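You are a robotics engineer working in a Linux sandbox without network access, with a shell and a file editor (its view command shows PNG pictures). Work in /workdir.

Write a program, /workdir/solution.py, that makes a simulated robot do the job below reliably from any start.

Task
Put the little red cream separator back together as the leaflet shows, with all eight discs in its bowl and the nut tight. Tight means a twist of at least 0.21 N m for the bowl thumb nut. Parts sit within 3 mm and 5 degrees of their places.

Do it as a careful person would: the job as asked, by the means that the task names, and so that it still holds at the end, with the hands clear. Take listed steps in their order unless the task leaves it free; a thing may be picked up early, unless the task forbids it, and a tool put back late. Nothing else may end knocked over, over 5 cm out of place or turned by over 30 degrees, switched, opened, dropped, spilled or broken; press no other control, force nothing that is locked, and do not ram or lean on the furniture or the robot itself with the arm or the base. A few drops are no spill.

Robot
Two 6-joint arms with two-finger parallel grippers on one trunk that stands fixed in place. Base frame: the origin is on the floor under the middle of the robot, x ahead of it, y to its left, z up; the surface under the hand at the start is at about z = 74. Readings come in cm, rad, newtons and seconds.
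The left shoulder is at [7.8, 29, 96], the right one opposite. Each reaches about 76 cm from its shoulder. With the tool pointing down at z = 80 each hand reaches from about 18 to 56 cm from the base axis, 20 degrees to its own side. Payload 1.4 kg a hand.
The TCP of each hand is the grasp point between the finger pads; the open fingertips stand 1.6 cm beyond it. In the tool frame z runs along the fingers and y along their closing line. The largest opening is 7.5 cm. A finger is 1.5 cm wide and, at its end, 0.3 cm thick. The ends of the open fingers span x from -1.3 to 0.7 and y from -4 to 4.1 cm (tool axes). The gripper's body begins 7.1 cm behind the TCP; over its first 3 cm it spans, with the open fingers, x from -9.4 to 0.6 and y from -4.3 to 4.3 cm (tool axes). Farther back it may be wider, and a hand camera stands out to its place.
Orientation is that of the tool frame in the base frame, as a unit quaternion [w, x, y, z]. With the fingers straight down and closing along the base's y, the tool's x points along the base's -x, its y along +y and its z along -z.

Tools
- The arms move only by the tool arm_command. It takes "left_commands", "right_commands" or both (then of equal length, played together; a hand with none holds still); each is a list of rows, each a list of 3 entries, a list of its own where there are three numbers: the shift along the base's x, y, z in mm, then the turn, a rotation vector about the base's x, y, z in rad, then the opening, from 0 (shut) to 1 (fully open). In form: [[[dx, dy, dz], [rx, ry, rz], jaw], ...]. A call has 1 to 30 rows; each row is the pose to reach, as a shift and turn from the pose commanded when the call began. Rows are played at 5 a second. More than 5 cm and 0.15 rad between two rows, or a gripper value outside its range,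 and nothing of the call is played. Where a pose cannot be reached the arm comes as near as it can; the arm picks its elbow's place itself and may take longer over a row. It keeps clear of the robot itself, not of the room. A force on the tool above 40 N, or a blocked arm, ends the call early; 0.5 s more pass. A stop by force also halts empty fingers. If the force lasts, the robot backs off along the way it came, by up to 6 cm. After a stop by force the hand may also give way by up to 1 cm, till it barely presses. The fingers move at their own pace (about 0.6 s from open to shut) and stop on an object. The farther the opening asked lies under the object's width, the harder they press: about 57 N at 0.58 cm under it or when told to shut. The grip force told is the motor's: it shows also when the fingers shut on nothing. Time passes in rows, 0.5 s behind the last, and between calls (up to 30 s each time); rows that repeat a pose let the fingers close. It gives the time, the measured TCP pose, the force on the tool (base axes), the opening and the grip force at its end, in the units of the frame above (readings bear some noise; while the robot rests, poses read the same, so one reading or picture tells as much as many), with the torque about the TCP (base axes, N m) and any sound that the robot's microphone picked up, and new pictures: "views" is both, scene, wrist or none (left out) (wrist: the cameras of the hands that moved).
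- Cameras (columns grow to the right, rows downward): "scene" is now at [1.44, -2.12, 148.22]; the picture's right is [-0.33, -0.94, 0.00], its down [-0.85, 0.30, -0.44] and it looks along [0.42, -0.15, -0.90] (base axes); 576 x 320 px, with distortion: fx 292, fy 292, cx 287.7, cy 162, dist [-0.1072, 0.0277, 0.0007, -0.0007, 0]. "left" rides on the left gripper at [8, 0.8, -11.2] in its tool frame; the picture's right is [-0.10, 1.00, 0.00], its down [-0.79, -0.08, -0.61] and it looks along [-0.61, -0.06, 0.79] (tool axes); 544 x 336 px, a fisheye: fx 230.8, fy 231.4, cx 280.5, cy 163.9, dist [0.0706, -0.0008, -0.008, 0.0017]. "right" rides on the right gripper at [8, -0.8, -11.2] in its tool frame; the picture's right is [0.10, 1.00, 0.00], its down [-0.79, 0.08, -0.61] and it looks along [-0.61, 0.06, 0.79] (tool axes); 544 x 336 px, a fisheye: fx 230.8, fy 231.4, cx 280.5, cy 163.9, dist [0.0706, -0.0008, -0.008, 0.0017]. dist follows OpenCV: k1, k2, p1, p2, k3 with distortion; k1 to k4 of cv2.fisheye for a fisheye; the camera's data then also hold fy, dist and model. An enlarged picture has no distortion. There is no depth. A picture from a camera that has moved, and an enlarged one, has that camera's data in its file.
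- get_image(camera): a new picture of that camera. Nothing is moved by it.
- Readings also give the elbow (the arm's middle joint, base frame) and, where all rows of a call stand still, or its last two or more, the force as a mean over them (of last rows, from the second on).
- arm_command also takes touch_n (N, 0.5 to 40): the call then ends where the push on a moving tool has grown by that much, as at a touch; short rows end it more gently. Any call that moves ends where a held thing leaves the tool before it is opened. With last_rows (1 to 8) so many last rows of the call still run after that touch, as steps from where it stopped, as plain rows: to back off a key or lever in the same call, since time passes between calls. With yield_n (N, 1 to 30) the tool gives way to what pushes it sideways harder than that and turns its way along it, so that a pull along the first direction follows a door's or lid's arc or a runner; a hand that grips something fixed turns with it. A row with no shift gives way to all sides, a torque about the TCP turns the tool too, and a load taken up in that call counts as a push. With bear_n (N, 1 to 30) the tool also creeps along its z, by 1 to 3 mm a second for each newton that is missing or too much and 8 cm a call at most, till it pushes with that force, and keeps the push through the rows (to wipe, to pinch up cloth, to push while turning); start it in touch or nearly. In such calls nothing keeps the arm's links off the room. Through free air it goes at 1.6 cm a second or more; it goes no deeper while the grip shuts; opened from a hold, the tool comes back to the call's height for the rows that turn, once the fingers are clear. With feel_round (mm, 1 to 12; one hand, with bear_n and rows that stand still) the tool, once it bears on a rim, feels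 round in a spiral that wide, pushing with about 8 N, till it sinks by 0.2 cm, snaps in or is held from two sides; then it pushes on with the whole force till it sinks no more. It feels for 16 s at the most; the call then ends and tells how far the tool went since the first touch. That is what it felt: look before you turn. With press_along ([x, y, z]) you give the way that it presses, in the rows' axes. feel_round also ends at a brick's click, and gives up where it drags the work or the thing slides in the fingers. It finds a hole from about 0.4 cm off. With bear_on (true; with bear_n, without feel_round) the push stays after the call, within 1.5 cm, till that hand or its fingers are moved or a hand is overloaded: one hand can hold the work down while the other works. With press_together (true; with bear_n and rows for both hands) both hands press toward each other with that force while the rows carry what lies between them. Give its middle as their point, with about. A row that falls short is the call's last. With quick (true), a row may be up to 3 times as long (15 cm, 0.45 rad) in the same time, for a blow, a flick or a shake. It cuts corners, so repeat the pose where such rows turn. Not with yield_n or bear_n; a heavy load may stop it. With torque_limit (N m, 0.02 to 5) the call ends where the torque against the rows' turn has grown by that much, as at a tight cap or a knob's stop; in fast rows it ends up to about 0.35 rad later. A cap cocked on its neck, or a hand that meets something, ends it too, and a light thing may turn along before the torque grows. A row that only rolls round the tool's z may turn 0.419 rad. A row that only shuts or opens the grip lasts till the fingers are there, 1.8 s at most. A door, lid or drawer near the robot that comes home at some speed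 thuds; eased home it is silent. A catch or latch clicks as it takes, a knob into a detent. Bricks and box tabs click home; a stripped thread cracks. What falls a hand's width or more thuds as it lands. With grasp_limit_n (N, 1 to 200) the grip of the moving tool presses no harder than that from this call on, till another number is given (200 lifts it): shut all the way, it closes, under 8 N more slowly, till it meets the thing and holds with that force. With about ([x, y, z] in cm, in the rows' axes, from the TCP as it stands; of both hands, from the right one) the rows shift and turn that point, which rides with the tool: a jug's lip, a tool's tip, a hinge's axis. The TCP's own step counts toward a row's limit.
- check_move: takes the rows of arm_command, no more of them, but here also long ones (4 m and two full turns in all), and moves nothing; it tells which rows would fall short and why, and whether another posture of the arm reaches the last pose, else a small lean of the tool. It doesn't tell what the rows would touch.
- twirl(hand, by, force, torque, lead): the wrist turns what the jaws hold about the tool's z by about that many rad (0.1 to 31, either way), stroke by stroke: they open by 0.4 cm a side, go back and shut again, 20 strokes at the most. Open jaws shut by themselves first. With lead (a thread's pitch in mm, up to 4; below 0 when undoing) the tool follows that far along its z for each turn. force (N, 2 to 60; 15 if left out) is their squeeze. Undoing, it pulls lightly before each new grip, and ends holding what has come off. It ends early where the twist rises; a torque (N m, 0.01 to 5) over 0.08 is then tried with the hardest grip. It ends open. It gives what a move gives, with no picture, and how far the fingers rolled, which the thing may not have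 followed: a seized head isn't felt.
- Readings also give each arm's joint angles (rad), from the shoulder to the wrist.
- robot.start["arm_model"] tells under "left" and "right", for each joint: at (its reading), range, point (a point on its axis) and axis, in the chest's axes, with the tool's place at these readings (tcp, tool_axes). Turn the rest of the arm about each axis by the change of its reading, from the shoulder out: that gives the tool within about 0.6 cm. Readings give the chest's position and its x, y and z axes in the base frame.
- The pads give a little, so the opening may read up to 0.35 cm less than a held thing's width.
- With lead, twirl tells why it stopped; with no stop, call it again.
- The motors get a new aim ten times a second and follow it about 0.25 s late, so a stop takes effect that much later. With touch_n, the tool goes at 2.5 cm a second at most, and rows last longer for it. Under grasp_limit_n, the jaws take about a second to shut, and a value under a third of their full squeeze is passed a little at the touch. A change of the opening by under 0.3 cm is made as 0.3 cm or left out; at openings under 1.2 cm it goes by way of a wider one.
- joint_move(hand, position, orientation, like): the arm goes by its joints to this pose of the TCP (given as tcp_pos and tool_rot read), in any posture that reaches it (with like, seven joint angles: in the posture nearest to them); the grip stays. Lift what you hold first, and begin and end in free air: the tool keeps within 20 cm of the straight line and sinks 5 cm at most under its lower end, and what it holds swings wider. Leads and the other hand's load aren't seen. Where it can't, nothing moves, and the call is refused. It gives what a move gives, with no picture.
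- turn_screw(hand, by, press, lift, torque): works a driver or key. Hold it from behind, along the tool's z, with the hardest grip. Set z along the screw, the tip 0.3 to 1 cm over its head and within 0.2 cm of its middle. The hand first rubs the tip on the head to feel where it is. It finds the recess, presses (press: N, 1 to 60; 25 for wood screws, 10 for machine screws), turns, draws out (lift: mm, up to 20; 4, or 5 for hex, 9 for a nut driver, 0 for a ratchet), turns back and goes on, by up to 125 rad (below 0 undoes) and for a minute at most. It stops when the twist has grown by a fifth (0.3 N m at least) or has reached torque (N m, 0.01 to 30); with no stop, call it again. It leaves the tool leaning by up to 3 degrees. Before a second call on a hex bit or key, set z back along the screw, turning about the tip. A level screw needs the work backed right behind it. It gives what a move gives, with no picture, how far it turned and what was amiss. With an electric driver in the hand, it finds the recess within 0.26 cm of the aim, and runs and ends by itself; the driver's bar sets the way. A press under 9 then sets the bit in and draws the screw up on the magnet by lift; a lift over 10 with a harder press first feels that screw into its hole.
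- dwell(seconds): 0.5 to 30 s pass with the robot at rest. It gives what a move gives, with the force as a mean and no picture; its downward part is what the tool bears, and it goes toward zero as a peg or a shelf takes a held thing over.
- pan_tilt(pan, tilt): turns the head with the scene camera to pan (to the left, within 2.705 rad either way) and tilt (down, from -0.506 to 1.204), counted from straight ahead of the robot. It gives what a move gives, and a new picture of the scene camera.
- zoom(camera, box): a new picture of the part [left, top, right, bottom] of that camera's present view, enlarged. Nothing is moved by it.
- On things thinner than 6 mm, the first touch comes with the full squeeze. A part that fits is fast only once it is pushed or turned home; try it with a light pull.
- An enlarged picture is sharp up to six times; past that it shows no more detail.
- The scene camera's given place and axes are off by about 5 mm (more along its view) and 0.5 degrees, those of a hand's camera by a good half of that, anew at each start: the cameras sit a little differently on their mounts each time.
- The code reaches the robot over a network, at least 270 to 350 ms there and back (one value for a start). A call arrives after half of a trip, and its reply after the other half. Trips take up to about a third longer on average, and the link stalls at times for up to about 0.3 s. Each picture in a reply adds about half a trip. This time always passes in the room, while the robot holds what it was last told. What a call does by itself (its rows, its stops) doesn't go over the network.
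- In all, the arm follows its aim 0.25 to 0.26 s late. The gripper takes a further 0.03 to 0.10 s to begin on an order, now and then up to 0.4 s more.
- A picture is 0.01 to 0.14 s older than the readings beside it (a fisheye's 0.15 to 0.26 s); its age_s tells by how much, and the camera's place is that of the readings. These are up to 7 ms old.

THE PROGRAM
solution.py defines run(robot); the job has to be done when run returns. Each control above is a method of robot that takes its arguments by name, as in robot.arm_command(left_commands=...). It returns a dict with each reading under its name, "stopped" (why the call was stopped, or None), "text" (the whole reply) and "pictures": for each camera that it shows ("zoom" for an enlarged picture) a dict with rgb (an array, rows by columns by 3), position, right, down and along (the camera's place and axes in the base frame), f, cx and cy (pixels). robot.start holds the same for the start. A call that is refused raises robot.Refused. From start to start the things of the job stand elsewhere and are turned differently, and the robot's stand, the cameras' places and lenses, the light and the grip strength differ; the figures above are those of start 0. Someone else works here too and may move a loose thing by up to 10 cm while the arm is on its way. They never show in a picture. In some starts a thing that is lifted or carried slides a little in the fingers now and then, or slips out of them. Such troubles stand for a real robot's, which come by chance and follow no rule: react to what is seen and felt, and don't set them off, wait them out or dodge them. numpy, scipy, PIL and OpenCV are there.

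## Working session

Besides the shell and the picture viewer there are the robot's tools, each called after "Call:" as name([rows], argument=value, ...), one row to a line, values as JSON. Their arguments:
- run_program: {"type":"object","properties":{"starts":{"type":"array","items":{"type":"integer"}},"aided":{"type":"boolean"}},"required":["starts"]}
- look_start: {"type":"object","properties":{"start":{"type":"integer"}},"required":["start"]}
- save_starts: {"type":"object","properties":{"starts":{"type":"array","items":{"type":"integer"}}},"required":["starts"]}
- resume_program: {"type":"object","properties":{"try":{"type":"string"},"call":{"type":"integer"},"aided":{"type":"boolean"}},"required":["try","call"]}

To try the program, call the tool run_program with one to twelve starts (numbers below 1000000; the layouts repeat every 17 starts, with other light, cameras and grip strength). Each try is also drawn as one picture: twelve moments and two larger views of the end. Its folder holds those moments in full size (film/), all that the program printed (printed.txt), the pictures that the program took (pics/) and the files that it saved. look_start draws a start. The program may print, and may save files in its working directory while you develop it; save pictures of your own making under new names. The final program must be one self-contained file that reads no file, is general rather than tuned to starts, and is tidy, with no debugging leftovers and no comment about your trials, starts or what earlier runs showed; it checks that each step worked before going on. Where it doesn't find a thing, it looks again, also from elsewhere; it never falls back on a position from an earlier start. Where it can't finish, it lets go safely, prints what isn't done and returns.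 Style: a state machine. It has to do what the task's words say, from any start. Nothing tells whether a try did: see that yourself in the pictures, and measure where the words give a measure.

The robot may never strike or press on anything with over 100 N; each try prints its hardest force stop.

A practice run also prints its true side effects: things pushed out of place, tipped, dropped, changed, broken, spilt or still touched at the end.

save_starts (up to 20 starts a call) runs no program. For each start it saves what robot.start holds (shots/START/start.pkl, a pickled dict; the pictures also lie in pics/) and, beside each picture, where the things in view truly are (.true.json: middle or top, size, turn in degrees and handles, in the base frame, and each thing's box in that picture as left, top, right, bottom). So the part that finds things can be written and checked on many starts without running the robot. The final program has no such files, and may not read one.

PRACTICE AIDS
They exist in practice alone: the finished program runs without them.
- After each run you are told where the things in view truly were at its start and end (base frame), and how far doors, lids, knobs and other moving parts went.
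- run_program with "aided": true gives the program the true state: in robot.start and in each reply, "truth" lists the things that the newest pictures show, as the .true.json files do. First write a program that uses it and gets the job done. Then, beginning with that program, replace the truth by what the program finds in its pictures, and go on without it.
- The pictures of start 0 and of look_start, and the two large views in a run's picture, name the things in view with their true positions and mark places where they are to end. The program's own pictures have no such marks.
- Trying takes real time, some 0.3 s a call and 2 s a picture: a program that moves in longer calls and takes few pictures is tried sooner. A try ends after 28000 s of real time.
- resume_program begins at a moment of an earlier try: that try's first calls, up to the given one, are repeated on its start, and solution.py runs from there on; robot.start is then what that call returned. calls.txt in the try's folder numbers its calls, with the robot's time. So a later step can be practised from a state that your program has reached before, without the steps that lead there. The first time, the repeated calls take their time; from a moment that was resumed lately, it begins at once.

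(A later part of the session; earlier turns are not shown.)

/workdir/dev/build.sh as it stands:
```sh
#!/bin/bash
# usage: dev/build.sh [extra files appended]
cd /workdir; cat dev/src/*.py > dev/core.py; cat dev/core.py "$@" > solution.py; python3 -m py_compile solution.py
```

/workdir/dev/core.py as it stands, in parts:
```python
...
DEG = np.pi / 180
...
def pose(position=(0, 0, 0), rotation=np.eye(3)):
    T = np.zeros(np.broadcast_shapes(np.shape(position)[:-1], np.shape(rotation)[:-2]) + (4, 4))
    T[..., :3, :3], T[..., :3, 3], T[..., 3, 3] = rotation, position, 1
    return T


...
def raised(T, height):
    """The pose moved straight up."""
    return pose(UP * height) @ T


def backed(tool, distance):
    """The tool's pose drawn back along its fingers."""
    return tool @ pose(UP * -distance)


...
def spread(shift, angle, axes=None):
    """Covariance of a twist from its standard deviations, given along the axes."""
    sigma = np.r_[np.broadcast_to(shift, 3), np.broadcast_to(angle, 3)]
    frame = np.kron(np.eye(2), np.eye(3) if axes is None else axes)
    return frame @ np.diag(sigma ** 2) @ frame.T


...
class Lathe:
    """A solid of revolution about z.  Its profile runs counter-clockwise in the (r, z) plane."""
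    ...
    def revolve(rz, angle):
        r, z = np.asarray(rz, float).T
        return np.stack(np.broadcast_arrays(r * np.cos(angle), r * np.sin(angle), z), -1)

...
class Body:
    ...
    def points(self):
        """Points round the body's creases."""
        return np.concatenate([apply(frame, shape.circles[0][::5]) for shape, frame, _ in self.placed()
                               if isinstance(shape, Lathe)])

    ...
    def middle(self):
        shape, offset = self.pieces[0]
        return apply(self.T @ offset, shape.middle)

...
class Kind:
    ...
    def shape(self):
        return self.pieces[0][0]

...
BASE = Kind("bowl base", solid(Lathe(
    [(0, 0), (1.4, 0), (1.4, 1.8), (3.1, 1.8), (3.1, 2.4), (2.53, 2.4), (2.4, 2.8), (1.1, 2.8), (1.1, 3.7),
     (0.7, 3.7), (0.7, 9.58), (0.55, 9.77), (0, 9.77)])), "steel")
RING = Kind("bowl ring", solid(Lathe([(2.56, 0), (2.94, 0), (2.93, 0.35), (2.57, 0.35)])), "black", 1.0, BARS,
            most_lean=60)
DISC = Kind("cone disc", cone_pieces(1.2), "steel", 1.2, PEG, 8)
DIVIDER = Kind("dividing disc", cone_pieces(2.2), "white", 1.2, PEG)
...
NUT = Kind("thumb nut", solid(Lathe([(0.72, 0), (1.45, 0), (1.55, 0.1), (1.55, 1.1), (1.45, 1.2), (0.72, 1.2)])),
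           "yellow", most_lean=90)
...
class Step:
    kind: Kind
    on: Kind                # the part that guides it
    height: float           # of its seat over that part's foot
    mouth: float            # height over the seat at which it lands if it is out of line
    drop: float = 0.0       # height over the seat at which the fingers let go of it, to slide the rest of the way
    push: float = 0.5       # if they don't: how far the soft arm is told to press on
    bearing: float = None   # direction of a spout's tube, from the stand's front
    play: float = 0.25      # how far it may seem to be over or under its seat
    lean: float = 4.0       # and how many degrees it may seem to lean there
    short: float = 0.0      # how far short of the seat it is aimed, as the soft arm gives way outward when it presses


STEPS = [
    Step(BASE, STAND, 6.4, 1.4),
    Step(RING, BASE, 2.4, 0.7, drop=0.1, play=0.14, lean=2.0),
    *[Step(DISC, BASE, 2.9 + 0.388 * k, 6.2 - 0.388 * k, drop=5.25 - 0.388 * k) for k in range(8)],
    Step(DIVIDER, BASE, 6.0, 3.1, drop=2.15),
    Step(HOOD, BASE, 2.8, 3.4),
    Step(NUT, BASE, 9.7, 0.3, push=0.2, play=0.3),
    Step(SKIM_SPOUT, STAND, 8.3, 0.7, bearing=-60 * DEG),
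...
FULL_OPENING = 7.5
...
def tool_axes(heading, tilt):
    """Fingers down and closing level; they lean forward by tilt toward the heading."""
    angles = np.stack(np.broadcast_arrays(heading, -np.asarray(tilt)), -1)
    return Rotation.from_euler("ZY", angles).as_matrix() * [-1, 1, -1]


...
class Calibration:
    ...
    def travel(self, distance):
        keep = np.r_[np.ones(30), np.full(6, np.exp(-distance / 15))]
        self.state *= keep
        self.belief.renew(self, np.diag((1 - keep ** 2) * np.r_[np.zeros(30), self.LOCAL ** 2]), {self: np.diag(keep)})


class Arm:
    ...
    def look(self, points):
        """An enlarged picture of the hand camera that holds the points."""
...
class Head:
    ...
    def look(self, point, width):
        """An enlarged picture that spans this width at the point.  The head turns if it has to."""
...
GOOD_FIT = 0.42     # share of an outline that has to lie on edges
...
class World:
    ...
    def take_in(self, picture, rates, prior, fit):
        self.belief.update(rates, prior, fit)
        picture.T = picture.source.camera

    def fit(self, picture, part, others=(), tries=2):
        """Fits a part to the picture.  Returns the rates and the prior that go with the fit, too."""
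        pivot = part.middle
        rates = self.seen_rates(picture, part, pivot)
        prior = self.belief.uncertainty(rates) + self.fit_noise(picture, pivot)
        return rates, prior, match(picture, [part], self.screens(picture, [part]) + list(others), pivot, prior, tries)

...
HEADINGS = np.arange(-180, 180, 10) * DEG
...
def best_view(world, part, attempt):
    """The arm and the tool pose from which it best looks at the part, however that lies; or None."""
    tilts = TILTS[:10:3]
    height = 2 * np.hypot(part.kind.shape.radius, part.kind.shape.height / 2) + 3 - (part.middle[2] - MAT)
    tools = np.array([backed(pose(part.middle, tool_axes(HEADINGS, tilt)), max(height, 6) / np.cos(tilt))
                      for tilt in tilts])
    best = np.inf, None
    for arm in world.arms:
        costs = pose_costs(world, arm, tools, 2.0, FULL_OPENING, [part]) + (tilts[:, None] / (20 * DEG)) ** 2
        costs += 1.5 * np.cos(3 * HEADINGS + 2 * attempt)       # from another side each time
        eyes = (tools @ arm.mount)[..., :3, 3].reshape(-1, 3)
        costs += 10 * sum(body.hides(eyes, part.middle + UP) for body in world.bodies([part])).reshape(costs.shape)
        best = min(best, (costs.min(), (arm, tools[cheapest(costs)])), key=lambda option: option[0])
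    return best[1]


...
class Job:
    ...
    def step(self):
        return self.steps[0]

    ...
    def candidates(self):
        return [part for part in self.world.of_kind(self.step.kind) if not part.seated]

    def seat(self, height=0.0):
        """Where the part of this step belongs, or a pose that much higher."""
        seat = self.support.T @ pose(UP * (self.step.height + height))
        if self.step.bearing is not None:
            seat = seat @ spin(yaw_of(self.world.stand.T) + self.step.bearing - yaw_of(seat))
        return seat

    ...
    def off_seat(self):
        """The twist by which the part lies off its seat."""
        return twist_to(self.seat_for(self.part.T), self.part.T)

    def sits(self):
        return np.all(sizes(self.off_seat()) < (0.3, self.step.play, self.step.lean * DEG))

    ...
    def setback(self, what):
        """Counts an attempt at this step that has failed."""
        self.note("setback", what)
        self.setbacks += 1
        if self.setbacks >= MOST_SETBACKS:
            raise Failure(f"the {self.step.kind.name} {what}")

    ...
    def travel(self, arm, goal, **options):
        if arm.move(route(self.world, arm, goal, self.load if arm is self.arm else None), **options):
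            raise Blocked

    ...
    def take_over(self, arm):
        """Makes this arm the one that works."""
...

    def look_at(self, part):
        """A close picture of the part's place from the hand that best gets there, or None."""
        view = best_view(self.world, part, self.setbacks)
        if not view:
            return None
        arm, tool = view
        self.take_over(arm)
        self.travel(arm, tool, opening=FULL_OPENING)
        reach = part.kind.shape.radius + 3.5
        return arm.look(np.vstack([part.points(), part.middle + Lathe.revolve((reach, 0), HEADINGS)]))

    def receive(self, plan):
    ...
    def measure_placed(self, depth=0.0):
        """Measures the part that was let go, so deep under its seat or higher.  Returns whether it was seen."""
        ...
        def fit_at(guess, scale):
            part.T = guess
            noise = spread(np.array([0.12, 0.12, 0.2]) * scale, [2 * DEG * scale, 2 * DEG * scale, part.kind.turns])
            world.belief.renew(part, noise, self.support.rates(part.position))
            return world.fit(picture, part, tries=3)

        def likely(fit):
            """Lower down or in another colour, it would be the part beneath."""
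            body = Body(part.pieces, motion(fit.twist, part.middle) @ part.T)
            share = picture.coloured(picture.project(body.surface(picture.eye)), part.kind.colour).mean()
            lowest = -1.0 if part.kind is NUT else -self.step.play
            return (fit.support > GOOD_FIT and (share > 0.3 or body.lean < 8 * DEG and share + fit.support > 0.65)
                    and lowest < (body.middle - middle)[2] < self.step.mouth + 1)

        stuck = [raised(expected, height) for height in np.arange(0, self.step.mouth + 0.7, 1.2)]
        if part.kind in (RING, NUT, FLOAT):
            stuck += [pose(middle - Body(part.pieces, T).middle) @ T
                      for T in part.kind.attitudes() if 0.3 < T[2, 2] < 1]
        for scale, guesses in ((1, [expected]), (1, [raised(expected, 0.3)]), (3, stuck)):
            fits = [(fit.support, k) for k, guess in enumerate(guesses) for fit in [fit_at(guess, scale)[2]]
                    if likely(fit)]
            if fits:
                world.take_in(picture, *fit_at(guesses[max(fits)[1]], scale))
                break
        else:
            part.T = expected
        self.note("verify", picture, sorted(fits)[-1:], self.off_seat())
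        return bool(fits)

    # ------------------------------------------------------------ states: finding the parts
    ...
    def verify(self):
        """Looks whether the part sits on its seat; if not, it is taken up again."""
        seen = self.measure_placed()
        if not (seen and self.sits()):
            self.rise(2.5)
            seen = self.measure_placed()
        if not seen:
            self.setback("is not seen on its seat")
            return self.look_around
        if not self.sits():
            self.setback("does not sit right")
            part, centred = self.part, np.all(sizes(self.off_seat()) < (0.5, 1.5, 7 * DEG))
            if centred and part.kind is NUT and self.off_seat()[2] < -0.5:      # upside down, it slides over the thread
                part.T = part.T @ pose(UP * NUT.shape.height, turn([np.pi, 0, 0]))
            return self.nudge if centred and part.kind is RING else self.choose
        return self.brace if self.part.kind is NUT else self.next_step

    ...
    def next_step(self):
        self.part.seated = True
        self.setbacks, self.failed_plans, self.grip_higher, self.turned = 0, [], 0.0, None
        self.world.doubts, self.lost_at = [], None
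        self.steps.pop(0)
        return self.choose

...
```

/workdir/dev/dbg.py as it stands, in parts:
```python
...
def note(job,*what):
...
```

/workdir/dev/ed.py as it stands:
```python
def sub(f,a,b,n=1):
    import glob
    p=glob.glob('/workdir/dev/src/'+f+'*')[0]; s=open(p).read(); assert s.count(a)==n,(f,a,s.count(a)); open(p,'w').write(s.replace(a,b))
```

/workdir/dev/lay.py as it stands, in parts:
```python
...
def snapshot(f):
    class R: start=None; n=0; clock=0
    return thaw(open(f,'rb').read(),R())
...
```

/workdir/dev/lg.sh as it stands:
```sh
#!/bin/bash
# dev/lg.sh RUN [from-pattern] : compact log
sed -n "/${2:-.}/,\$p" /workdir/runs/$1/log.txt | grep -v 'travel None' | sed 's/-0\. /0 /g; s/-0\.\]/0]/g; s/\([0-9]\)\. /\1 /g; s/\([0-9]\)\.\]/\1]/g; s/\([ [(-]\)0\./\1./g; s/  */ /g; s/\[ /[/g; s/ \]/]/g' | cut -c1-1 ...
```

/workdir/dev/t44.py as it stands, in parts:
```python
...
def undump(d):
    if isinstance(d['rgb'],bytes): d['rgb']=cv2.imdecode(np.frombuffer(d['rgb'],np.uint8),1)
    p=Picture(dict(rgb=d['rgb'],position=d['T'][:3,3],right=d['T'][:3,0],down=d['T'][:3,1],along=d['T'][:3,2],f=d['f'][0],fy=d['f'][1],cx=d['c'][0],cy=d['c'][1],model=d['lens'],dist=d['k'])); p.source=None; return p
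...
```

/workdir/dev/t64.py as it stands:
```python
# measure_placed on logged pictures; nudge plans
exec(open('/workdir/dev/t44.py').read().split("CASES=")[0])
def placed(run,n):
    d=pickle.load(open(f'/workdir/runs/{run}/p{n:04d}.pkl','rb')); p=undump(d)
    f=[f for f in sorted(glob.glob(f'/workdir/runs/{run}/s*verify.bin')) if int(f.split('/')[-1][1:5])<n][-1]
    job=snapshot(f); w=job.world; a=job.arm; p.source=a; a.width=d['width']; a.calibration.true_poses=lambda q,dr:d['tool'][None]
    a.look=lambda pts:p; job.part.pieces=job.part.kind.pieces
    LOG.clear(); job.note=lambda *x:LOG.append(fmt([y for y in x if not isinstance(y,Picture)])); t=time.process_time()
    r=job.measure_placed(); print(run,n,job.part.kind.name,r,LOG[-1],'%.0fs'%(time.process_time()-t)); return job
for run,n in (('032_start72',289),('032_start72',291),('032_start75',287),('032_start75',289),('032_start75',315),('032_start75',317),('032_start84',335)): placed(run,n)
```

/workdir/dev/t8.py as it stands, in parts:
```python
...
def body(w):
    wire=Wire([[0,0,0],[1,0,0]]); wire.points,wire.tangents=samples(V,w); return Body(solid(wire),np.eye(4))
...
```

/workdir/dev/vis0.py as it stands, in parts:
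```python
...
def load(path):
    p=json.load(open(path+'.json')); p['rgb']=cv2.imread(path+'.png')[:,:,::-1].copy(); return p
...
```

```bash
cd /workdir; python3 - <<'E'
exec(open('/workdir/dev/ed.py').read())
sub('g','''            noise = spread(np.array([0.12, 0.12, 0.2]) * scale, [2 * DEG * scale, 2 * DEG * scale, part.kind.turns])
''','''            level = 0.03 if part.kind in (DISC, DIVIDER) else 0.12      # the tube guides these closely
            noise = spread(np.array([level, level, 0.2]) * scale, [2 * DEG * scale, 2 * DEG * scale, part.kind.turns])
''')
E
cat > dev/t68.py <<'E'
# phantom test: look for step k's part in the last verify picture of step k-1
exec(open('/workdir/dev/t44.py').read().split("CASES=")[0])
import sys
for run in sys.argv[1:]:
    fs=sorted(glob.glob(f'/workdir/runs/{run}/s*verify.bin')); out=[]; real=[]
    last={int(f.split('_')[-1].split('-')[0]):f for f in fs}
    for k,f in last.items():
        if k not in range(1,11) : continue
        n0=int(f.split('/')[-1][1:5]); ps=[q for q in sorted(glob.glob(f'/workdir/runs/{run}/p*.pkl')) if int(q[-8:-4])>n0]
        d=pickle.load(open(ps[0],'rb')); p=undump(d)
        job=snapshot(f); w=job.world; a=job.arm; p.source=a; a.width=d['width']; a.calibration.true_poses=lambda q,dr:d['tool'][None]
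        a.look=lambda pts:p; N=[]; job.note=lambda *x:N.append(x)
        def res(r): return '%d:%.2f/%.2f%s'%(len(STEPS)-len(job.steps),N[-1][2][0][0],job.off_seat()[2],'' if job.sits() else '!') if r else '%d:-'%(len(STEPS)-len(job.steps))
        r=job.measure_placed(); real.append(res(r))
        job.next_step()
        if not job.steps or not job.candidates() or k==10: continue
        job.part=job.candidates()[0]; job.part.T=job.seat(); r=job.measure_placed(); out.append(res(r))
    print(run,'REAL',*real); print('    PHANTOM',*out,flush=True)
E
dev/build.sh dev/dbg.py; cd dev; (OMP_NUM_THREADS=1 python3 t68.py 032_start70 032_start74 032_start81 032_start69 032_start84 > out/t68a.txt 2>&1 & OMP_NUM_THREADS=1 python3 t68.py 032_start71 032_start76 032_start79 032_start75 032_start82 > out/t68b.txt 2>&1; wait); cat out/t68a.txt out/t68b.txt | cut -c1-190
```

```text
032_start70 REAL 1:0.67/0.04 2:0.76/0.02 3:0.79/0.02 4:0.80/0.06 5:0.79/0.09 6:0.75/0.08 7:0.68/0.06 8:0.71/0.06 9:0.67/0.04 10:0.47/0.05
    PHANTOM 2:0.57/-0.20 3:- 4:- 5:- 6:0.78/-0.23 7:- 8:- 9:- 10:-
032_start74 REAL 1:0.71/0.05 2:0.76/-0.01 3:0.82/0.03 4:0.84/0.02 5:0.83/0.06 6:0.80/0.06 7:0.77/0.09 8:0.50/0.08 9:0.59/0.04 10:0.56/0.05
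    PHANTOM 2:0.55/-0.22 3:- 4:- 5:- 6:- 7:- 8:- 9:- 10:-
032_start81 REAL 1:0.76/0.08 2:0.71/0.03 3:0.73/0.04 4:0.71/0.02 5:0.69/0.09 6:0.73/0.05 7:0.80/0.07 8:0.72/0.07 9:0.74/0.04 10:0.56/0.06
    PHANTOM 2:0.51/-0.18 3:- 4:- 5:- 6:0.71/-0.25 7:- 8:- 9:- 10:-
032_start69 REAL 1:0.68/0.05 2:0.75/-0.01 3:0.76/0.03 4:0.74/0.02 5:0.80/0.06 6:0.71/0.06 7:0.68/0.08 8:0.64/0.06 9:0.57/0.06 10:0.55/0.07
    PHANTOM 2:0.57/-0.15 3:- 4:- 5:- 6:- 7:- 8:- 9:- 10:-
032_start84 REAL 1:0.68/0.04 2:0.74/0.05 3:0.80/0.06 4:0.78/0.06 5:0.81/0.07 6:0.57/0.05 7:0.63/0.04 8:0.56/0.05 9:0.60/0.05 10:0.51/0.06
    PHANTOM 2:0.52/-0.20 3:- 4:- 5:- 6:- 7:- 8:- 9:- 10:-
032_start71 REAL 1:0.78/0.07 2:0.71/-0.02 3:0.79/0.05 4:0.84/0.06 5:0.78/0.06 6:0.80/0.06 7:0.81/0.06 8:0.66/0.04 9:0.66/0.05 10:0.45/0.04
    PHANTOM 2:0.54/-0.16 3:- 4:- 5:- 6:- 7:- 8:- 9:- 10:-
032_start76 REAL 1:0.67/0.03 2:0.69/0.03 3:0.74/0.04 4:0.70/0.06 5:0.74/0.04 6:0.70/0.08 7:0.73/0.08 8:0.54/0.04 9:0.46/0.05 10:0.48/0.05
    PHANTOM 2:0.52/-0.22 3:- 4:- 5:- 6:- 7:- 8:- 9:- 10:-
032_start79 REAL 1:0.74/0.06 2:0.78/-0.02 3:0.81/0.01 4:0.80/0.05 5:0.79/0.03 6:0.75/0.03 7:0.74/0.05 8:0.59/0.05 9:0.66/0.07 10:0.62/0.09
    PHANTOM 2:0.53/-0.17 3:0.60/-0.16! 4:- 5:- 6:- 7:- 8:- 9:- 10:-
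032_start75 REAL 1:0.78/0.08 2:0.79/0.01 3:0.81/0.07 4:0.81/0.04 5:0.82/0.04 6:0.79/0.09 7:0.79/0.07 8:0.59/0.07 9:0.71/0.08 10:0.64/0.06
    PHANTOM 2:0.51/-0.19 3:- 4:- 5:- 6:- 7:- 8:- 9:- 10:-
032_start82 REAL 1:0.69/0.05 2:0.77/0.04 3:0.71/0.02 4:0.77/0.08 5:0.75/0.05 6:0.63/0.07 7:0.74/0.08 8:0.49/0.03 9:0.60/0.05 10:0.57/0.07
    PHANTOM 2:- 3:- 4:- 5:- 6:- 7:- 8:- 9:- 10:-
```

```bash
cd /workdir; for r in runs/029_* runs/032_* runs/031_* runs/030_*; do awk -v r=$(basename $r) '/^== step/{s=$3" "$4" "$5} /\] verify/{ if ($4 !~ /^0\./ || $4<0.5) print r,s,$1,$4,$5,$6,$7,$8,$9}' $r/log.txt; done | cut -c1-110 | head -70
```

```text
029_start34 10 dividing disc [204 0.45 0.00 [-0.01 -0. 0.06] [0.3
029_start35 18 plug right [603 [ 0.02 -0. -0.01] [ 0.
029_start35 18 plug right [607 0.42 0.00 [0.11 0.11 0.01] [-0.1
029_start37 10 dividing disc [258 0.47 0.00 0.57 1.20 0.58 2.40
029_start37 10 dividing disc [260 0.49 0.00 0.55 1.20 0.55 2.40
029_start37 10 dividing disc [279 0.44 0.00 0.58 1.20 0.58 2.40
029_start37 10 dividing disc [294 0.44 0.00 0.51 1.20 0.52 2.40
029_start37 10 dividing disc [296 0.44 0.00 0.55 1.20 0.55 2.40
029_start37 10 dividing disc [385 0.44 0.00 0.63 1.20 0.63 2.40
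029_start37 10 dividing disc [387 0.44 0.00 0.59 1.20 0.59 2.40
029_start37 10 dividing disc [416 0.45 0.00 0.58 1.20 0.58 2.40
029_start42 18 plug right [490 0.48 0.00 [-0.01 0.07 -0.03] [0.2
029_start47 10 dividing disc [200 0.49 0.00 [-0.01 -0.02 0.05] [
029_start47 18 plug right [477 0.47 0.30 [0.01 0.04 0.02] [0.2
029_start50 8 cone disc [185 0.46 0.00 [-0.02 0. 0.07] [-0.1
029_start50 9 cone disc [204 [ 0. -0. 0.] [ 0.
029_start50 9 cone disc [206 0.47 0.00 [-0.03 0. 0.06] [-0.
032_start69 17 tank right [602 0.43 0.30 [-0.3 -0.2 -0.15] [
032_start70 10 dividing disc [211 0.48 0.00 [-0.02 0.05 0.08] [-0.3
032_start72 12 thumb nut [289 [ 0. 0. -0.] [-0. 0.
032_start72 12 thumb nut [291 [ 0. 0. -0.] [-0. 0.
032_start75 12 thumb nut [287 [-0. -0. 0.] [-0. 0. 0.]
032_start75 12 thumb nut [289 [-0. 0. -0.] [-0. -0. -0.]
032_start75 12 thumb nut [315 [-0. -0. -0.] [-0. 0. 0.]
032_start75 12 thumb nut [317 [-0. -0. 0.] [-0. 0. -0.]
032_start76 9 cone disc [184 0.47 0.00 [ 0. -0.04 0.06]
032_start76 10 dividing disc [205 0.49 0.00 [-0.03 -0.01 0.07] [0.
032_start77 1 bowl ring [65 [-0. 0. -0.] [-0. 0. -0.]
032_start77 1 bowl ring [67 [ 0. -0. -0.] [0. 0.
032_start81 18 plug right [447 0.48 0.00 [ 0.01 0.03 -0.17]
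032_start82 8 cone disc [187 0.45 0.00 [ 0.02 -0.07 -0.02]
032_start82 18 plug right [621 0.49 0.00 [ 0.04 -0. -0.16]
032_start84 18 plug right [673 0.44 0.30 [0.01 0.04 0.06] [0.1
030_start54 17 bowl hood [55 [ 0. 0. -0.] [ 0.
030_start54 17 bowl hood [57 [-0. 0. 0.] [ 0. -0.
```

```bash
cd /workdir; python3 - <<'E'
exec(open('/workdir/dev/ed.py').read())
sub('c','''    play: float = 0.25      # how far it may seem to be over or under its seat
    lean: float = 4.0       # and how many degrees it may seem to lean there
''','''    play: float = 0.25      # how far it may seem to be over or under its seat
    lean: float = 4.0       # how many degrees it may seem to lean there
    under: float = 0.25     # what seems to lie deeper than this under the seat is the part beneath
''')
sub('c','''    Step(RING, BASE, 2.4, 0.7, drop=0.1, play=0.14, lean=2.0),
    *[Step(DISC, BASE, 2.9 + 0.388 * k, 6.2 - 0.388 * k, drop=5.25 - 0.388 * k) for k in range(8)],
    Step(DIVIDER, BASE, 6.0, 3.1, drop=2.15),''','''    Step(RING, BASE, 2.4, 0.7, drop=0.1, play=0.14, lean=2.0, under=0.14),
    *[Step(DISC, BASE, 2.9 + 0.388 * k, 6.2 - 0.388 * k, drop=5.25 - 0.388 * k, under=0.12) for k in range(8)],
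    Step(DIVIDER, BASE, 6.0, 3.1, drop=2.15, under=0.12),''')
sub('c','push=0.2, play=0.3),','push=0.2, play=0.3, under=1.0),')
sub('g','''            """Lower down or in another colour, it would be the part beneath."""
''','''            """A leaning part has to show its outline and its colour well; for an upright one less will do."""
''')
sub('g','''            lowest = -1.0 if part.kind is NUT else -self.step.play
            return (fit.support > GOOD_FIT and (share > 0.3 or body.lean < 8 * DEG and share + fit.support > 0.65)
                    and lowest < (body.middle - middle)[2] < self.step.mouth + 1)
''','''            offset = body.middle - middle
            if body.lean < 4 * DEG and np.linalg.norm(offset) < 0.3:
                shown = fit.support > 0.33 and share + fit.support > 0.65
            else:
                shown = fit.support > GOOD_FIT and share > 0.2 + 0.1 * (body.lean > 8 * DEG)
            return shown and -self.step.under < offset[2] < self.step.mouth + 1
''')
sub('g','''    def look_at(self, part):
        """A close picture of the part's place from the hand that best gets there, or None."""
        view = best_view(self.world, part, self.setbacks)
        if not view:
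            return None
        arm, tool = view
        self.take_over(arm)
        self.travel(arm, tool, opening=FULL_OPENING)
        reach = part.kind.shape.radius + 3.5
        return arm.look(np.vstack([part.points(), part.middle + Lathe.revolve((reach, 0), HEADINGS)]))
''','''    def come_to_view(self, part):
        """Brings the hand that best gets there over the part's place.  Returns whether one does."""
        view = best_view(self.world, part, self.setbacks)
        if view:
            self.take_over(view[0])
            self.travel(*view, opening=FULL_OPENING)
        return bool(view)

    def look_at(self, part):
        """A close picture of the part's place, or None."""
        around = part.middle + Lathe.revolve((part.kind.shape.radius + 3.5, 0), HEADINGS)
        return self.arm.look(np.vstack([part.points(), around])) if self.come_to_view(part) else None
''')
sub('g','''        if not seen:
            self.setback("is not seen on its seat")
''','''        if not (seen or self.come_to_view(self.part) and self.measure_placed()):
            self.setback("is not seen on its seat")
''')
sub('f','''    tools = np.array([backed(pose(part.middle, tool_axes(HEADINGS, tilt)), max(height, 6) / np.cos(tilt))
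                      for tilt in tilts])
''','''    height = max(height, part.top - part.middle[2] + 5.5)
    tools = np.array([backed(pose(part.middle, tool_axes(HEADINGS, tilt)), height / np.cos(tilt)) for tilt in tilts])
''')
E
sed -i 's/if k not in range(1,11) : continue/if k==18 or 3<=k<=7: continue/; s/if not job.steps or not job.candidates() or k==10: continue/if not job.steps or not job.candidates() or k==12: continue/' dev/t68.py
dev/build.sh dev/dbg.py; cd dev; (OMP_NUM_THREADS=1 python3 t68.py 032_start70 032_start74 032_start81 032_start69 032_start84 > out/t68a.txt 2>&1 & OMP_NUM_THREADS=1 python3 t68.py 032_start71 032_start76 032_start79 032_start75 032_start82 > out/t68b.txt 2>&1; wait); cat out/t68a.txt out/t68b.txt | cut -c1-220
```

```text
032_start70 REAL 0:0.60/0.04 1:0.67/0.04 2:0.76/0.02 8:0.71/0.06 9:0.67/0.04 10:0.47/0.05 11:0.75/0.07 12:0.75/0.01 13:0.84/-0.04 14:0.82/-0.01 15:0.71/-0.03 16:0.66/0.03 17:0.77/0.08
    PHANTOM 1:- 2:- 3:- 9:- 10:- 11:- 12:- 14:- 15:- 16:- 17:- 18:-
032_start74 REAL 0:0.62/0.08 1:0.71/0.05 2:0.76/-0.01 8:0.50/0.08 9:0.59/0.04 10:0.56/0.05 11:0.78/0.07 12:0.72/0.00 13:0.79/0.03 14:0.77/-0.01 15:0.68/-0.00 16:0.56/-0.02 17:0.76/0.10
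    PHANTOM 1:- 2:- 3:- 9:- 10:- 11:- 12:- 14:- 15:- 16:- 17:- 18:-
032_start81 REAL 0:0.69/0.02 1:0.76/0.08 2:0.71/0.03 8:0.72/0.07 9:0.74/0.04 10:0.56/0.06 11:0.85/0.07 12:0.73/0.01 13:0.75/-0.04 14:0.70/-0.03 15:0.55/-0.02 16:0.40/0.21 17:0.72/0.02
    PHANTOM 1:- 2:- 3:- 9:- 10:- 11:- 12:- 14:- 15:- 16:- 17:- 18:-
032_start69 REAL 0:0.67/0.01 1:0.68/0.05 2:0.75/-0.01 8:0.64/0.06 9:0.57/0.06 10:0.55/0.07 11:0.81/0.04 12:0.62/0.00 13:0.77/0.02 14:0.81/0.01 15:0.73/0.02 16:0.75/0.06 17:0.74/0.10
    PHANTOM 1:- 2:- 3:- 9:- 10:- 11:- 12:- 14:- 15:- 16:- 17:- 18:-
032_start84 REAL 0:0.66/-0.00 1:0.68/0.04 2:0.74/0.05 8:0.56/0.05 9:0.60/0.05 10:0.51/0.06 11:0.83/0.02 12:0.75/-0.00 13:0.81/0.03 14:0.82/-0.02 15:0.62/-0.05 16:0.73/0.07 17:0.77/0.08
    PHANTOM 1:- 2:- 3:- 9:- 10:- 11:- 12:- 14:- 15:- 16:- 17:- 18:-
032_start71 REAL 0:0.65/-0.00 1:0.78/0.07 2:0.71/-0.02 8:0.66/0.04 9:0.66/0.05 10:0.45/0.04 11:0.82/0.03 12:0.75/0.03 13:0.88/0.06 14:0.86/-0.01 15:0.72/-0.03 16:0.71/0.00 17:0.77/0.13
    PHANTOM 1:- 2:- 3:- 9:- 10:- 11:- 12:- 14:- 15:- 16:- 17:- 18:-
032_start76 REAL 0:0.58/0.06 1:0.67/0.03 2:0.69/0.03 8:0.54/0.04 9:0.46/0.05 10:0.48/0.05 11:0.71/0.05 12:0.63/0.00 13:0.80/0.03 14:0.77/0.00 15:0.63/-0.02 16:0.57/0.06 17:0.69/0.15
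    PHANTOM 1:- 2:- 3:- 9:- 10:- 11:- 12:- 14:- 15:- 16:- 17:- 18:-
032_start79 REAL 0:0.65/0.03 1:0.74/0.06 2:0.78/-0.02 8:0.59/0.05 9:0.66/0.07 10:0.62/0.09 11:0.86/0.01 12:0.66/-0.02 13:0.84/0.05 14:0.82/-0.03 15:0.65/0.04 16:0.77/0.04 17:0.78/0.07
    PHANTOM 1:- 2:- 3:- 9:- 10:- 11:- 12:- 14:- 15:- 16:- 17:- 18:-
032_start75 REAL 0:0.67/-0.02 1:0.78/0.08 2:0.79/0.01 8:0.59/0.07 9:0.71/0.08 10:0.64/0.06 11:0.89/0.04 12:0.74/0.03 13:0.87/-0.01 14:0.86/-0.01 15:0.73/-0.06 16:0.71/-0.04 17:0.84/0.12
    PHANTOM 1:- 2:- 3:- 9:- 10:- 11:- 12:- 14:- 15:- 16:- 17:- 18:-
032_start82 REAL 0:0.57/0.04 1:0.69/0.05 2:0.77/0.04 8:0.49/0.03 9:0.60/0.05 10:0.57/0.07 11:0.82/0.02 12:0.68/0.00 13:0.83/-0.03 14:0.80/-0.02 15:0.66/-0.03 16:0.54/0.14 17:0.76/0.10
    PHANTOM 1:- 2:- 3:- 9:- 10:- 11:- 12:- 14:- 15:- 16:- 17:- 18:-
```

```bash
cd /workdir; python3 - <<'E'
exec(open('/workdir/dev/ed.py').read())
sub('g','''        for scale, guesses in ((1, [expected]), (1, [raised(expected, 0.3)]), (3, stuck)):
            fits = [(fit.support, k) for k, guess in enumerate(guesses) for fit in [fit_at(guess, scale)[2]]
                    if likely(fit)]
            if fits:
                world.take_in(picture, *fit_at(guesses[max(fits)[1]], scale))
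                break
        else:
            part.T = expected
        self.note("verify", picture, sorted(fits)[-1:], self.off_seat())
        return bool(fits)
''','''        support, best = 0.0, None
        for scale, guesses in ((1, [expected]), (1, [raised(expected, 0.3)]), (3, stuck)):
            for guess in guesses if support < GOOD_FIT else ():
                fit = fit_at(guess, scale)[2]
                if fit.support > support and likely(fit):
                    support, best = fit.support, (guess, scale)
        part.T = expected
        if best:
            world.take_in(picture, *fit_at(*best))
        self.note("verify", picture, [(support, best[1])] if best else [], self.off_seat())
        return bool(best)
''')
E
dev/build.sh dev/dbg.py; cat dev/resume.sh; ls runs/033_start84/s00[3-6]*; cd dev; OMP_NUM_THREADS=1 python3 t68.py 032_start81 | cut -c1-220 &  OMP_NUM_THREADS=1 python3 t64.py | cut -c1-200; wait
```

```text
#!/bin/bash
# usage: dev/resume.sh RUN CALL [extra files]
cd /workdir; f=$(ls runs/$1/s$(printf %04d $2)_*.bin | head -1); name=${f##*-}; name=${name%.bin}; shift 2
n=$(basename $f | cut -c2-5 | sed 's/^0*//')
echo "RESUME=($n,'$name','$(base64 -w0 $f)')" > /tmp/resume.py; dev/build.sh dev/dbg.py /tmp/resume.py "$@"; echo $f $(wc -c < solution.py)
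runs/033_start84/s0031_1-grasp.bin
runs/033_start84/s0039_1-recover.bin
runs/033_start84/s0041_1-look_around.bin
runs/033_start84/s0043_1-choose.bin
runs/033_start84/s0043_1-inspect.bin
runs/033_start84/s0045_1-choose.bin
runs/033_start84/s0047_1-grasp.bin
runs/033_start84/s0054_1-recover.bin
runs/033_start84/s0055_1-align.bin
runs/033_start84/s0055_1-recover.bin
runs/033_start84/s0055_1-release.bin
runs/033_start84/s0057_1-verify.bin
runs/033_start84/s0060_1-choose.bin
runs/033_start84/s0066_1-choose.bin
runs/033_start84/s0068_1-grasp.bin
032_start72 289 thumb nut True verify 0.47 3 [-0.16 -0.42 -0.29] [ 17. -25.   0.] 2s
032_start72 291 thumb nut True verify 0.55 3 [-0.11 -0.43 -0.3 ] [ 17.1 -27.1   0. ] 2s
032_start75 287 thumb nut False verify  [-0.  0.  0.] [-0.  0.  0.] 2s
032_start75 289 thumb nut False verify  [-0.  0. -0.] [ 0. -0. -0.] 2s
032_start75 315 thumb nut False verify  [-0. -0. -0.] [0. 0. 0.] 1s
032_start75 317 thumb nut False verify  [0. 0. 0.] [-0.  0.  0.] 3s
032_start84 335 thumb nut True verify 0.75 1 [-0.01 -0.04 -0.  ] [ 0.1 -0.2  0. ] 0s
032_start81 REAL 0:0.69/0.02 1:0.76/0.08 2:0.71/0.03 8:0.72/0.07 9:0.74/0.04 10:0.56/0.06 11:0.85/0.07 12:0.73/0.01 13:0.75/-0.04 14:0.70/-0.03 15:0.55/-0.02 16:0.51/0.08 17:0.72/0.02
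    PHANTOM 1:- 2:- 3:- 9:- 10:- 11:- 12:- 14:- 15:- 16:- 17:- 18:-
```

```bash
cd /workdir; echo 'STOP_AT=2' > /tmp/stop2.py; dev/resume.sh 033_start84 45 /tmp/stop2.py
```

```text
runs/033_start84/s0045_1-choose.bin 447387
```

Call:
resume_program(try="033_start84", call=45, aided=true)

```text
start 84: the program ran to its end; ended at 755 s after 208 calls; force stops 0; side effects: none; picture: runs/034_start84/film.png
truly, at the start (base frame, cm): separator stand middle [51.0, -5.0, 79.4], turned -90.0 degrees; bowl base middle [55.2, 7.8, 79.8], turned -126.0 degrees; bowl ring middle [60.0, 16.5, 76.1], turned -90.0 degrees; cone disc middle [37.0, 8.5, 76.7], turned -90.0 degrees; cone disc middle [37.0, 16.5, 76.7], turned -90.0 degrees; cone disc middle [37.0, 24.5, 76.7], turned -90.0 degrees; cone disc middle [37.0, 32.5, 76.7], turned -90.0 degrees; cone disc middle [44.5, 8.5, 76.7], turned -90.0 degrees; cone disc middle [44.5, 16.5, 76.7], turned -90.0 degrees; cone disc middle [44.5, 24.5, 76.7], turned -90.0 degrees; cone disc middle [44.5, 32.5, 76.7], turned -90.0 degrees; dividing disc middle [52.2, 16.5, 77.2], turned -90.0 degrees; bowl hood middle [65.9, 28.6, 77.8], turned -150.0 degrees; skim milk spout middle [38.5, -23.1, 77.5], turned -90.0 degrees; cream spout middle [50.5, -23.1, 77.0], turned -90.0 degrees; float chamber middle [36.2, -42.8, 77.0], turned -25.0 degrees
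truly, at the end (base frame, cm): separator stand middle [51.0, -5.0, 79.4], turned -90.0 degrees; bowl base middle [51.0, -5.1, 86.2], turned -146.0 degrees; bowl ring middle [57.5, 16.6, 75.8], turned -92.0 degrees; cone disc middle [37.0, 8.5, 76.7], turned -90.0 degrees; cone disc middle [37.0, 16.5, 76.7], turned -90.0 degrees; cone disc middle [37.0, 24.5, 76.7], turned -90.0 degrees; cone disc middle [37.0, 32.5, 76.7], turned -90.0 degrees; cone disc middle [44.5, 8.5, 76.7], turned -90.0 degrees; cone disc middle [44.5, 16.5, 76.7], turned -90.0 degrees; cone disc middle [44.5, 24.5, 76.7], turned -90.0 degrees; cone disc middle [44.5, 32.5, 76.7], turned -90.0 degrees; dividing disc middle [52.2, 16.5, 77.2], turned -90.0 degrees; bowl hood middle [65.9, 28.6, 77.8], turned -150.0 degrees; skim milk spout middle [38.5, -23.1, 77.5], turned -90.0 degrees; cream spout middle [50.5, -23.1, 77.0], turned -90.0 degrees; float chamber middle [36.2, -42.8, 77.0], turned -25.0 degrees
Stopped: the bowl ring keeps slipping out of the fingers.  Not done: bowl ring, cone disc, cone disc, cone disc, cone disc, cone disc, cone disc, cone disc, cone disc, dividing disc, bowl hood, thumb nut, skim milk spout, cream spout, float chamber, float, tank, plug
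FAILURE the bowl ring keeps slipping out of the fingers | step 1 setbacks 14 real 1087 s
```

```bash
cd /workdir; dev/lg.sh 034_start84 | grep -v '^END' | head -70 | cut -c1-150; python3 - <<'E'
import pickle
s,R=pickle.load(open('runs/034_start84/rec.pkl','rb'))
for n,name,k,r in R[:32]:
    side='left' if 'left_commands' in k else 'right' if 'right_commands' in k else None
    if side: print(n,side,len(k[side+'_commands']),'w',r[side+'_width'],'g',r[side+'_grip_force'],r[side+'_tcp_pos'],r[side+'_force'],(r['stopped'] or '')[:20], [ (t['centre'],t.get('tilt')) for t in (r.get('truth') or []) if 'ring' in t['name']])
E
```

```text
== step 1 bowl ring left cost 6.2 tilt 30 at [58.36 16.72 75.73] lean 17
 [47 129s] approach fit(.81/137 [.18 -.14 .14] [.2 -.4 .1]) T[-.77 .13 -.01] t17 y-97.0
 [50 135s] descend [.03 -.05 .08] [0 0 -.1] F[-4 1 3] g0
 [50 135s] at grip [.03 -.05 .08] [0 0 -.1]
 [51 138s] closed 5.80 F[-2 0 1] g14
 [52] STOP stopped in row 5 (left hand): the held thing left the tool; the commanded pose is now the measured one
-> recover
 [55 145s] setback keeps slipping out of the fingers
-> look_around
 [57 150s] around True [57.76 16.16 76.34] 12.39 TRUE [57.3, 16.7, 75.8] t13
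-> inspect
 [59 158s] inspect True [58.14 16.5 75.79] 12.75 TRUE [57.3, 16.7, 75.8] t13
== step 1 bowl ring left cost 3.4 tilt 35 at [58.18 16.49 75.62] lean 13
 [61 172s] approach fit(.81/107 [-.04 0 -.03] [-.4 .1 -.1]) T[-.84 .2 .03] t13 y-96.0
 [64 178s] descend [.02 -.03 .1] [-.2 -.2 .1] F[0 0 1] g0
 [64 178s] at grip [.02 -.03 .1] [-.2 -.2 .1]
 [65 180s] closed 5.80 F[-2 1 1] g15
 [66] STOP stopped in row 9 (left hand): the held thing left the tool; the commanded pose is now the measured one
-> recover
 [69 189s] setback keeps slipping out of the fingers
-> look_around
 [71 194s] around True [58.18 15.92 76.5] 12.59 TRUE [57.9, 16.5, 75.8] t13
-> inspect
 [73 202s] inspect True [58.72 16.23 75.77] 13.02 TRUE [57.9, 16.5, 75.8] t13
== step 1 bowl ring left cost 4.7 tilt 30 at [58.76 16.23 75.6] lean 13
 [75 219s] approach fit(.82/134 [-.02 .08 0] [0 .2 0]) T[-.81 .24 .02] t13 y-92.0
 [78 225s] descend [.01 .01 -.14] [0 .2 .2] F[-2 2 2] g0
 [78 225s] at grip [.01 .01 -.14] [0 .2 .2]
 [79 227s] closed 5.77 F[1 0 1] g14
 [80] STOP stopped in row 5 (left hand): the held thing left the tool; the commanded pose is now the measured one
-> recover
 [83 236s] setback keeps slipping out of the fingers
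-> look_around
 [85 240s] around True [58.21 15.98 76.33] 12.86 TRUE [57.8, 16.5, 75.8] t13
-> inspect
 [87 249s] inspect True [58.59 16.32 75.79] 12.45 TRUE [57.8, 16.5, 75.8] t13
== step 1 bowl ring left cost 3.7 tilt 35 at [58.63 16.32 75.62] lean 12
 [89 264s] approach fit(.80/113 [0 -.01 -.03] [0 -.1 0]) T[-.79 .19 .02] t13 y-90.0
 [92 270s] descend [-.14 .01 -.2] [.3 .5 -.4] F[-2 1 0] g0
 [94 274s] at grip [.05 -.08 .01] [-.3 -.3 -.1]
 [95 276s] closed 5.64 F[1 0 2] g15
 [96] STOP stopped in row 5 (left hand): the held thing left the tool; the commanded pose is now the measured one
-> recover
 [99 284s] setback keeps slipping out of the fingers
-> look_around
 [101 289s] around True [58.15 15.93 76.5] 12.48 TRUE [57.8, 16.5, 75.8] t13
-> inspect
 [103 297s] inspect True [58.66 16.29 75.81] 12.82 TRUE [57.8, 16.5, 75.8] t13
== step 1 bowl ring left cost 4.2 tilt 35 at [58.7 16.29 75.64] lean 13
 [105 309s] approach fit(.79/122 [.01 -.02 .01] [-.2 -.1 0]) T[-.87 .21 0] t13 y-84.0
 [108 315s] descend [-.21 .06 -.21] [.1 .5 .1] F[-2 0 1] g0
 [109 318s] at grip [.02 -.07 -.09] [.1 .2 0]
 [110 320s] closed 5.64 F[-2 0 0] g15
 [111] STOP stopped in row 5 (left hand): the held thing left the tool; the commanded pose is now the measured one
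-> recover
 [114 327s] setback keeps slipping out of the fingers
-> look_around
 [116 332s] around True [58.16 15.87 76.39] 12.42 TRUE [57.8, 16.4, 75.8] t13
-> inspect
 [118 340s] inspect True [58.62 16.26 75.77] 12.96 TRUE [57.8, 16.4, 75.8] t13
== step 1 bowl ring left cost 4.5 tilt 35 at [58.66 16.26 75.6] lean 13
 [120 355s] approach fit(.81/114 [-.02 -.07 -.02] [-.4 .2 -.1]) T[-.82 .17 .05] t13 y-85.0
 [123 361s] descend [-.27 .06 -.1] [.2 .3 .1] F[-1 0 1] g0
 [125 366s] at grip [-.01 -.1 .1] [-.1 -.2 0]
 [126 368s] closed 5.64 F[0 1 1] g16
 [127] STOP stopped in row 5 (left hand): the held thing left the tool; the commanded pose is now the measured one
-> recover
 [130 376s] setback keeps slipping out of the fingers
-> look_around
 [132 381s] around True [58.09 15.88 76.37] 12.64 TRUE [57.7, 16.4, 75.8] t13
46 left 15 w 6.92 g 0.0 [56.61, 17.07, 80.44] [3.7, -0.6, -0.1]  [([57.6, 16.8, 75.9], 17)]
48 left 4 w 6.92 g 0.1 [57.14, 16.94, 79.74] [4.4, -0.7, -0.3]  [([57.6, 16.8, 75.9], 17)]
49 left 7 w 6.92 g 0.1 [56.96, 17.19, 78.92] [0.5, -0.5, 2.3]  [([57.6, 16.8, 75.9], 17)]
50 left 4 w 6.92 g 0.1 [56.93, 17.03, 77.15] [-4.3, 0.8, 3.0]  [([57.6, 16.8, 75.9], 17)]
51 left 2 w 5.8 g 14.2 [56.92, 17.13, 77.12] [-2.2, 0.0, 1.2]  [([57.6, 16.9, 75.9], 17)]
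52 left 6 w 4.47 g 0.0 [56.51, 17.18, 79.58] [0.2, 0.1, -2.3] stopped in row 5 (le [([57.3, 16.7, 75.8], 13)]
53 left 3 w 2.26 g 0.1 [56.54, 17.34, 79.55] [4.2, -1.2, -1.1]  [([57.3, 16.7, 75.8], 13)]
54 left 2 w 6.86 g 0.0 [56.5, 17.19, 79.52] [-0.7, 0.7, 0.5]  [([57.3, 16.7, 75.8], 13)]
55 left 6 w 6.86 g 0.1 [56.1, 17.1, 80.88] [0.7, 0.0, -1.0]  [([57.3, 16.7, 75.8], 13)]
56 left 20 w 6.86 g 0.1 [25.97, 46.71, 104.27] [-0.3, -0.4, -2.6]  [([57.3, 16.7, 75.8], 13)]
58 left 23 w 7.46 g 0.1 [55.26, 17.35, 84.4] [-0.5, 0.3, -0.5]  [([57.3, 16.7, 75.8], 13)]
60 left 15 w 6.86 g 0.0 [56.47, 16.88, 79.92] [2.6, 0.0, -1.6]  [([57.3, 16.7, 75.8], 13)]
62 left 4 w 6.86 g 0.0 [56.91, 16.71, 79.24] [0.3, 0.5, 2.0]  [([57.3, 16.7, 75.8], 13)]
63 left 7 w 6.86 g 0.0 [56.54, 16.79, 78.41] [-0.8, 0.2, 0.4]  [([57.3, 16.7, 75.8], 13)]
64 left 4 w 6.86 g 0.0 [56.69, 16.88, 76.96] [0.4, -0.3, 1.0]  [([57.3, 16.7, 75.8], 13)]
65 left 2 w 5.8 g 14.8 [56.68, 16.85, 76.91] [-1.6, 0.6, 1.2]  [([57.4, 16.6, 75.8], 14)]
66 left 9 w 2.83 g 0.1 [57.36, 16.59, 79.78] [4.3, -0.2, -1.1] stopped in row 9 (le [([57.9, 16.5, 75.8], 13)]
67 left 3 w 0.34 g 0.1 [57.35, 16.62, 79.73] [-1.7, 1.4, 0.2]  [([57.9, 16.5, 75.8], 13)]
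68 left 2 w 6.89 g 0.1 [57.37, 16.66, 79.74] [-0.7, 1.1, 0.2]  [([57.9, 16.5, 75.8], 13)]
69 left 6 w 6.89 g 0.1 [57.04, 16.68, 80.83] [0.1, 0.1, -1.9]  [([57.9, 16.5, 75.8], 13)]
70 left 20 w 6.89 g 0.0 [25.97, 47.0, 104.41] [0.7, -0.1, -0.1]  [([57.9, 16.5, 75.8], 13)]
72 left 24 w 7.49 g 0.1 [55.77, 17.61, 83.9] [1.8, -0.5, 0.1]  [([57.9, 16.5, 75.8], 13)]
74 left 14 w 6.89 g 0.0 [57.36, 16.54, 80.32] [2.8, 0.1, -0.6]  [([57.9, 16.5, 75.8], 13)]
76 left 4 w 6.89 g 0.0 [57.44, 16.62, 79.3] [-1.3, 1.5, 2.0]  [([57.9, 16.5, 75.8], 13)]
77 left 7 w 6.89 g 0.1 [57.13, 16.62, 78.54] [0.0, 0.2, 1.1]  [([57.9, 16.5, 75.8], 13)]
```

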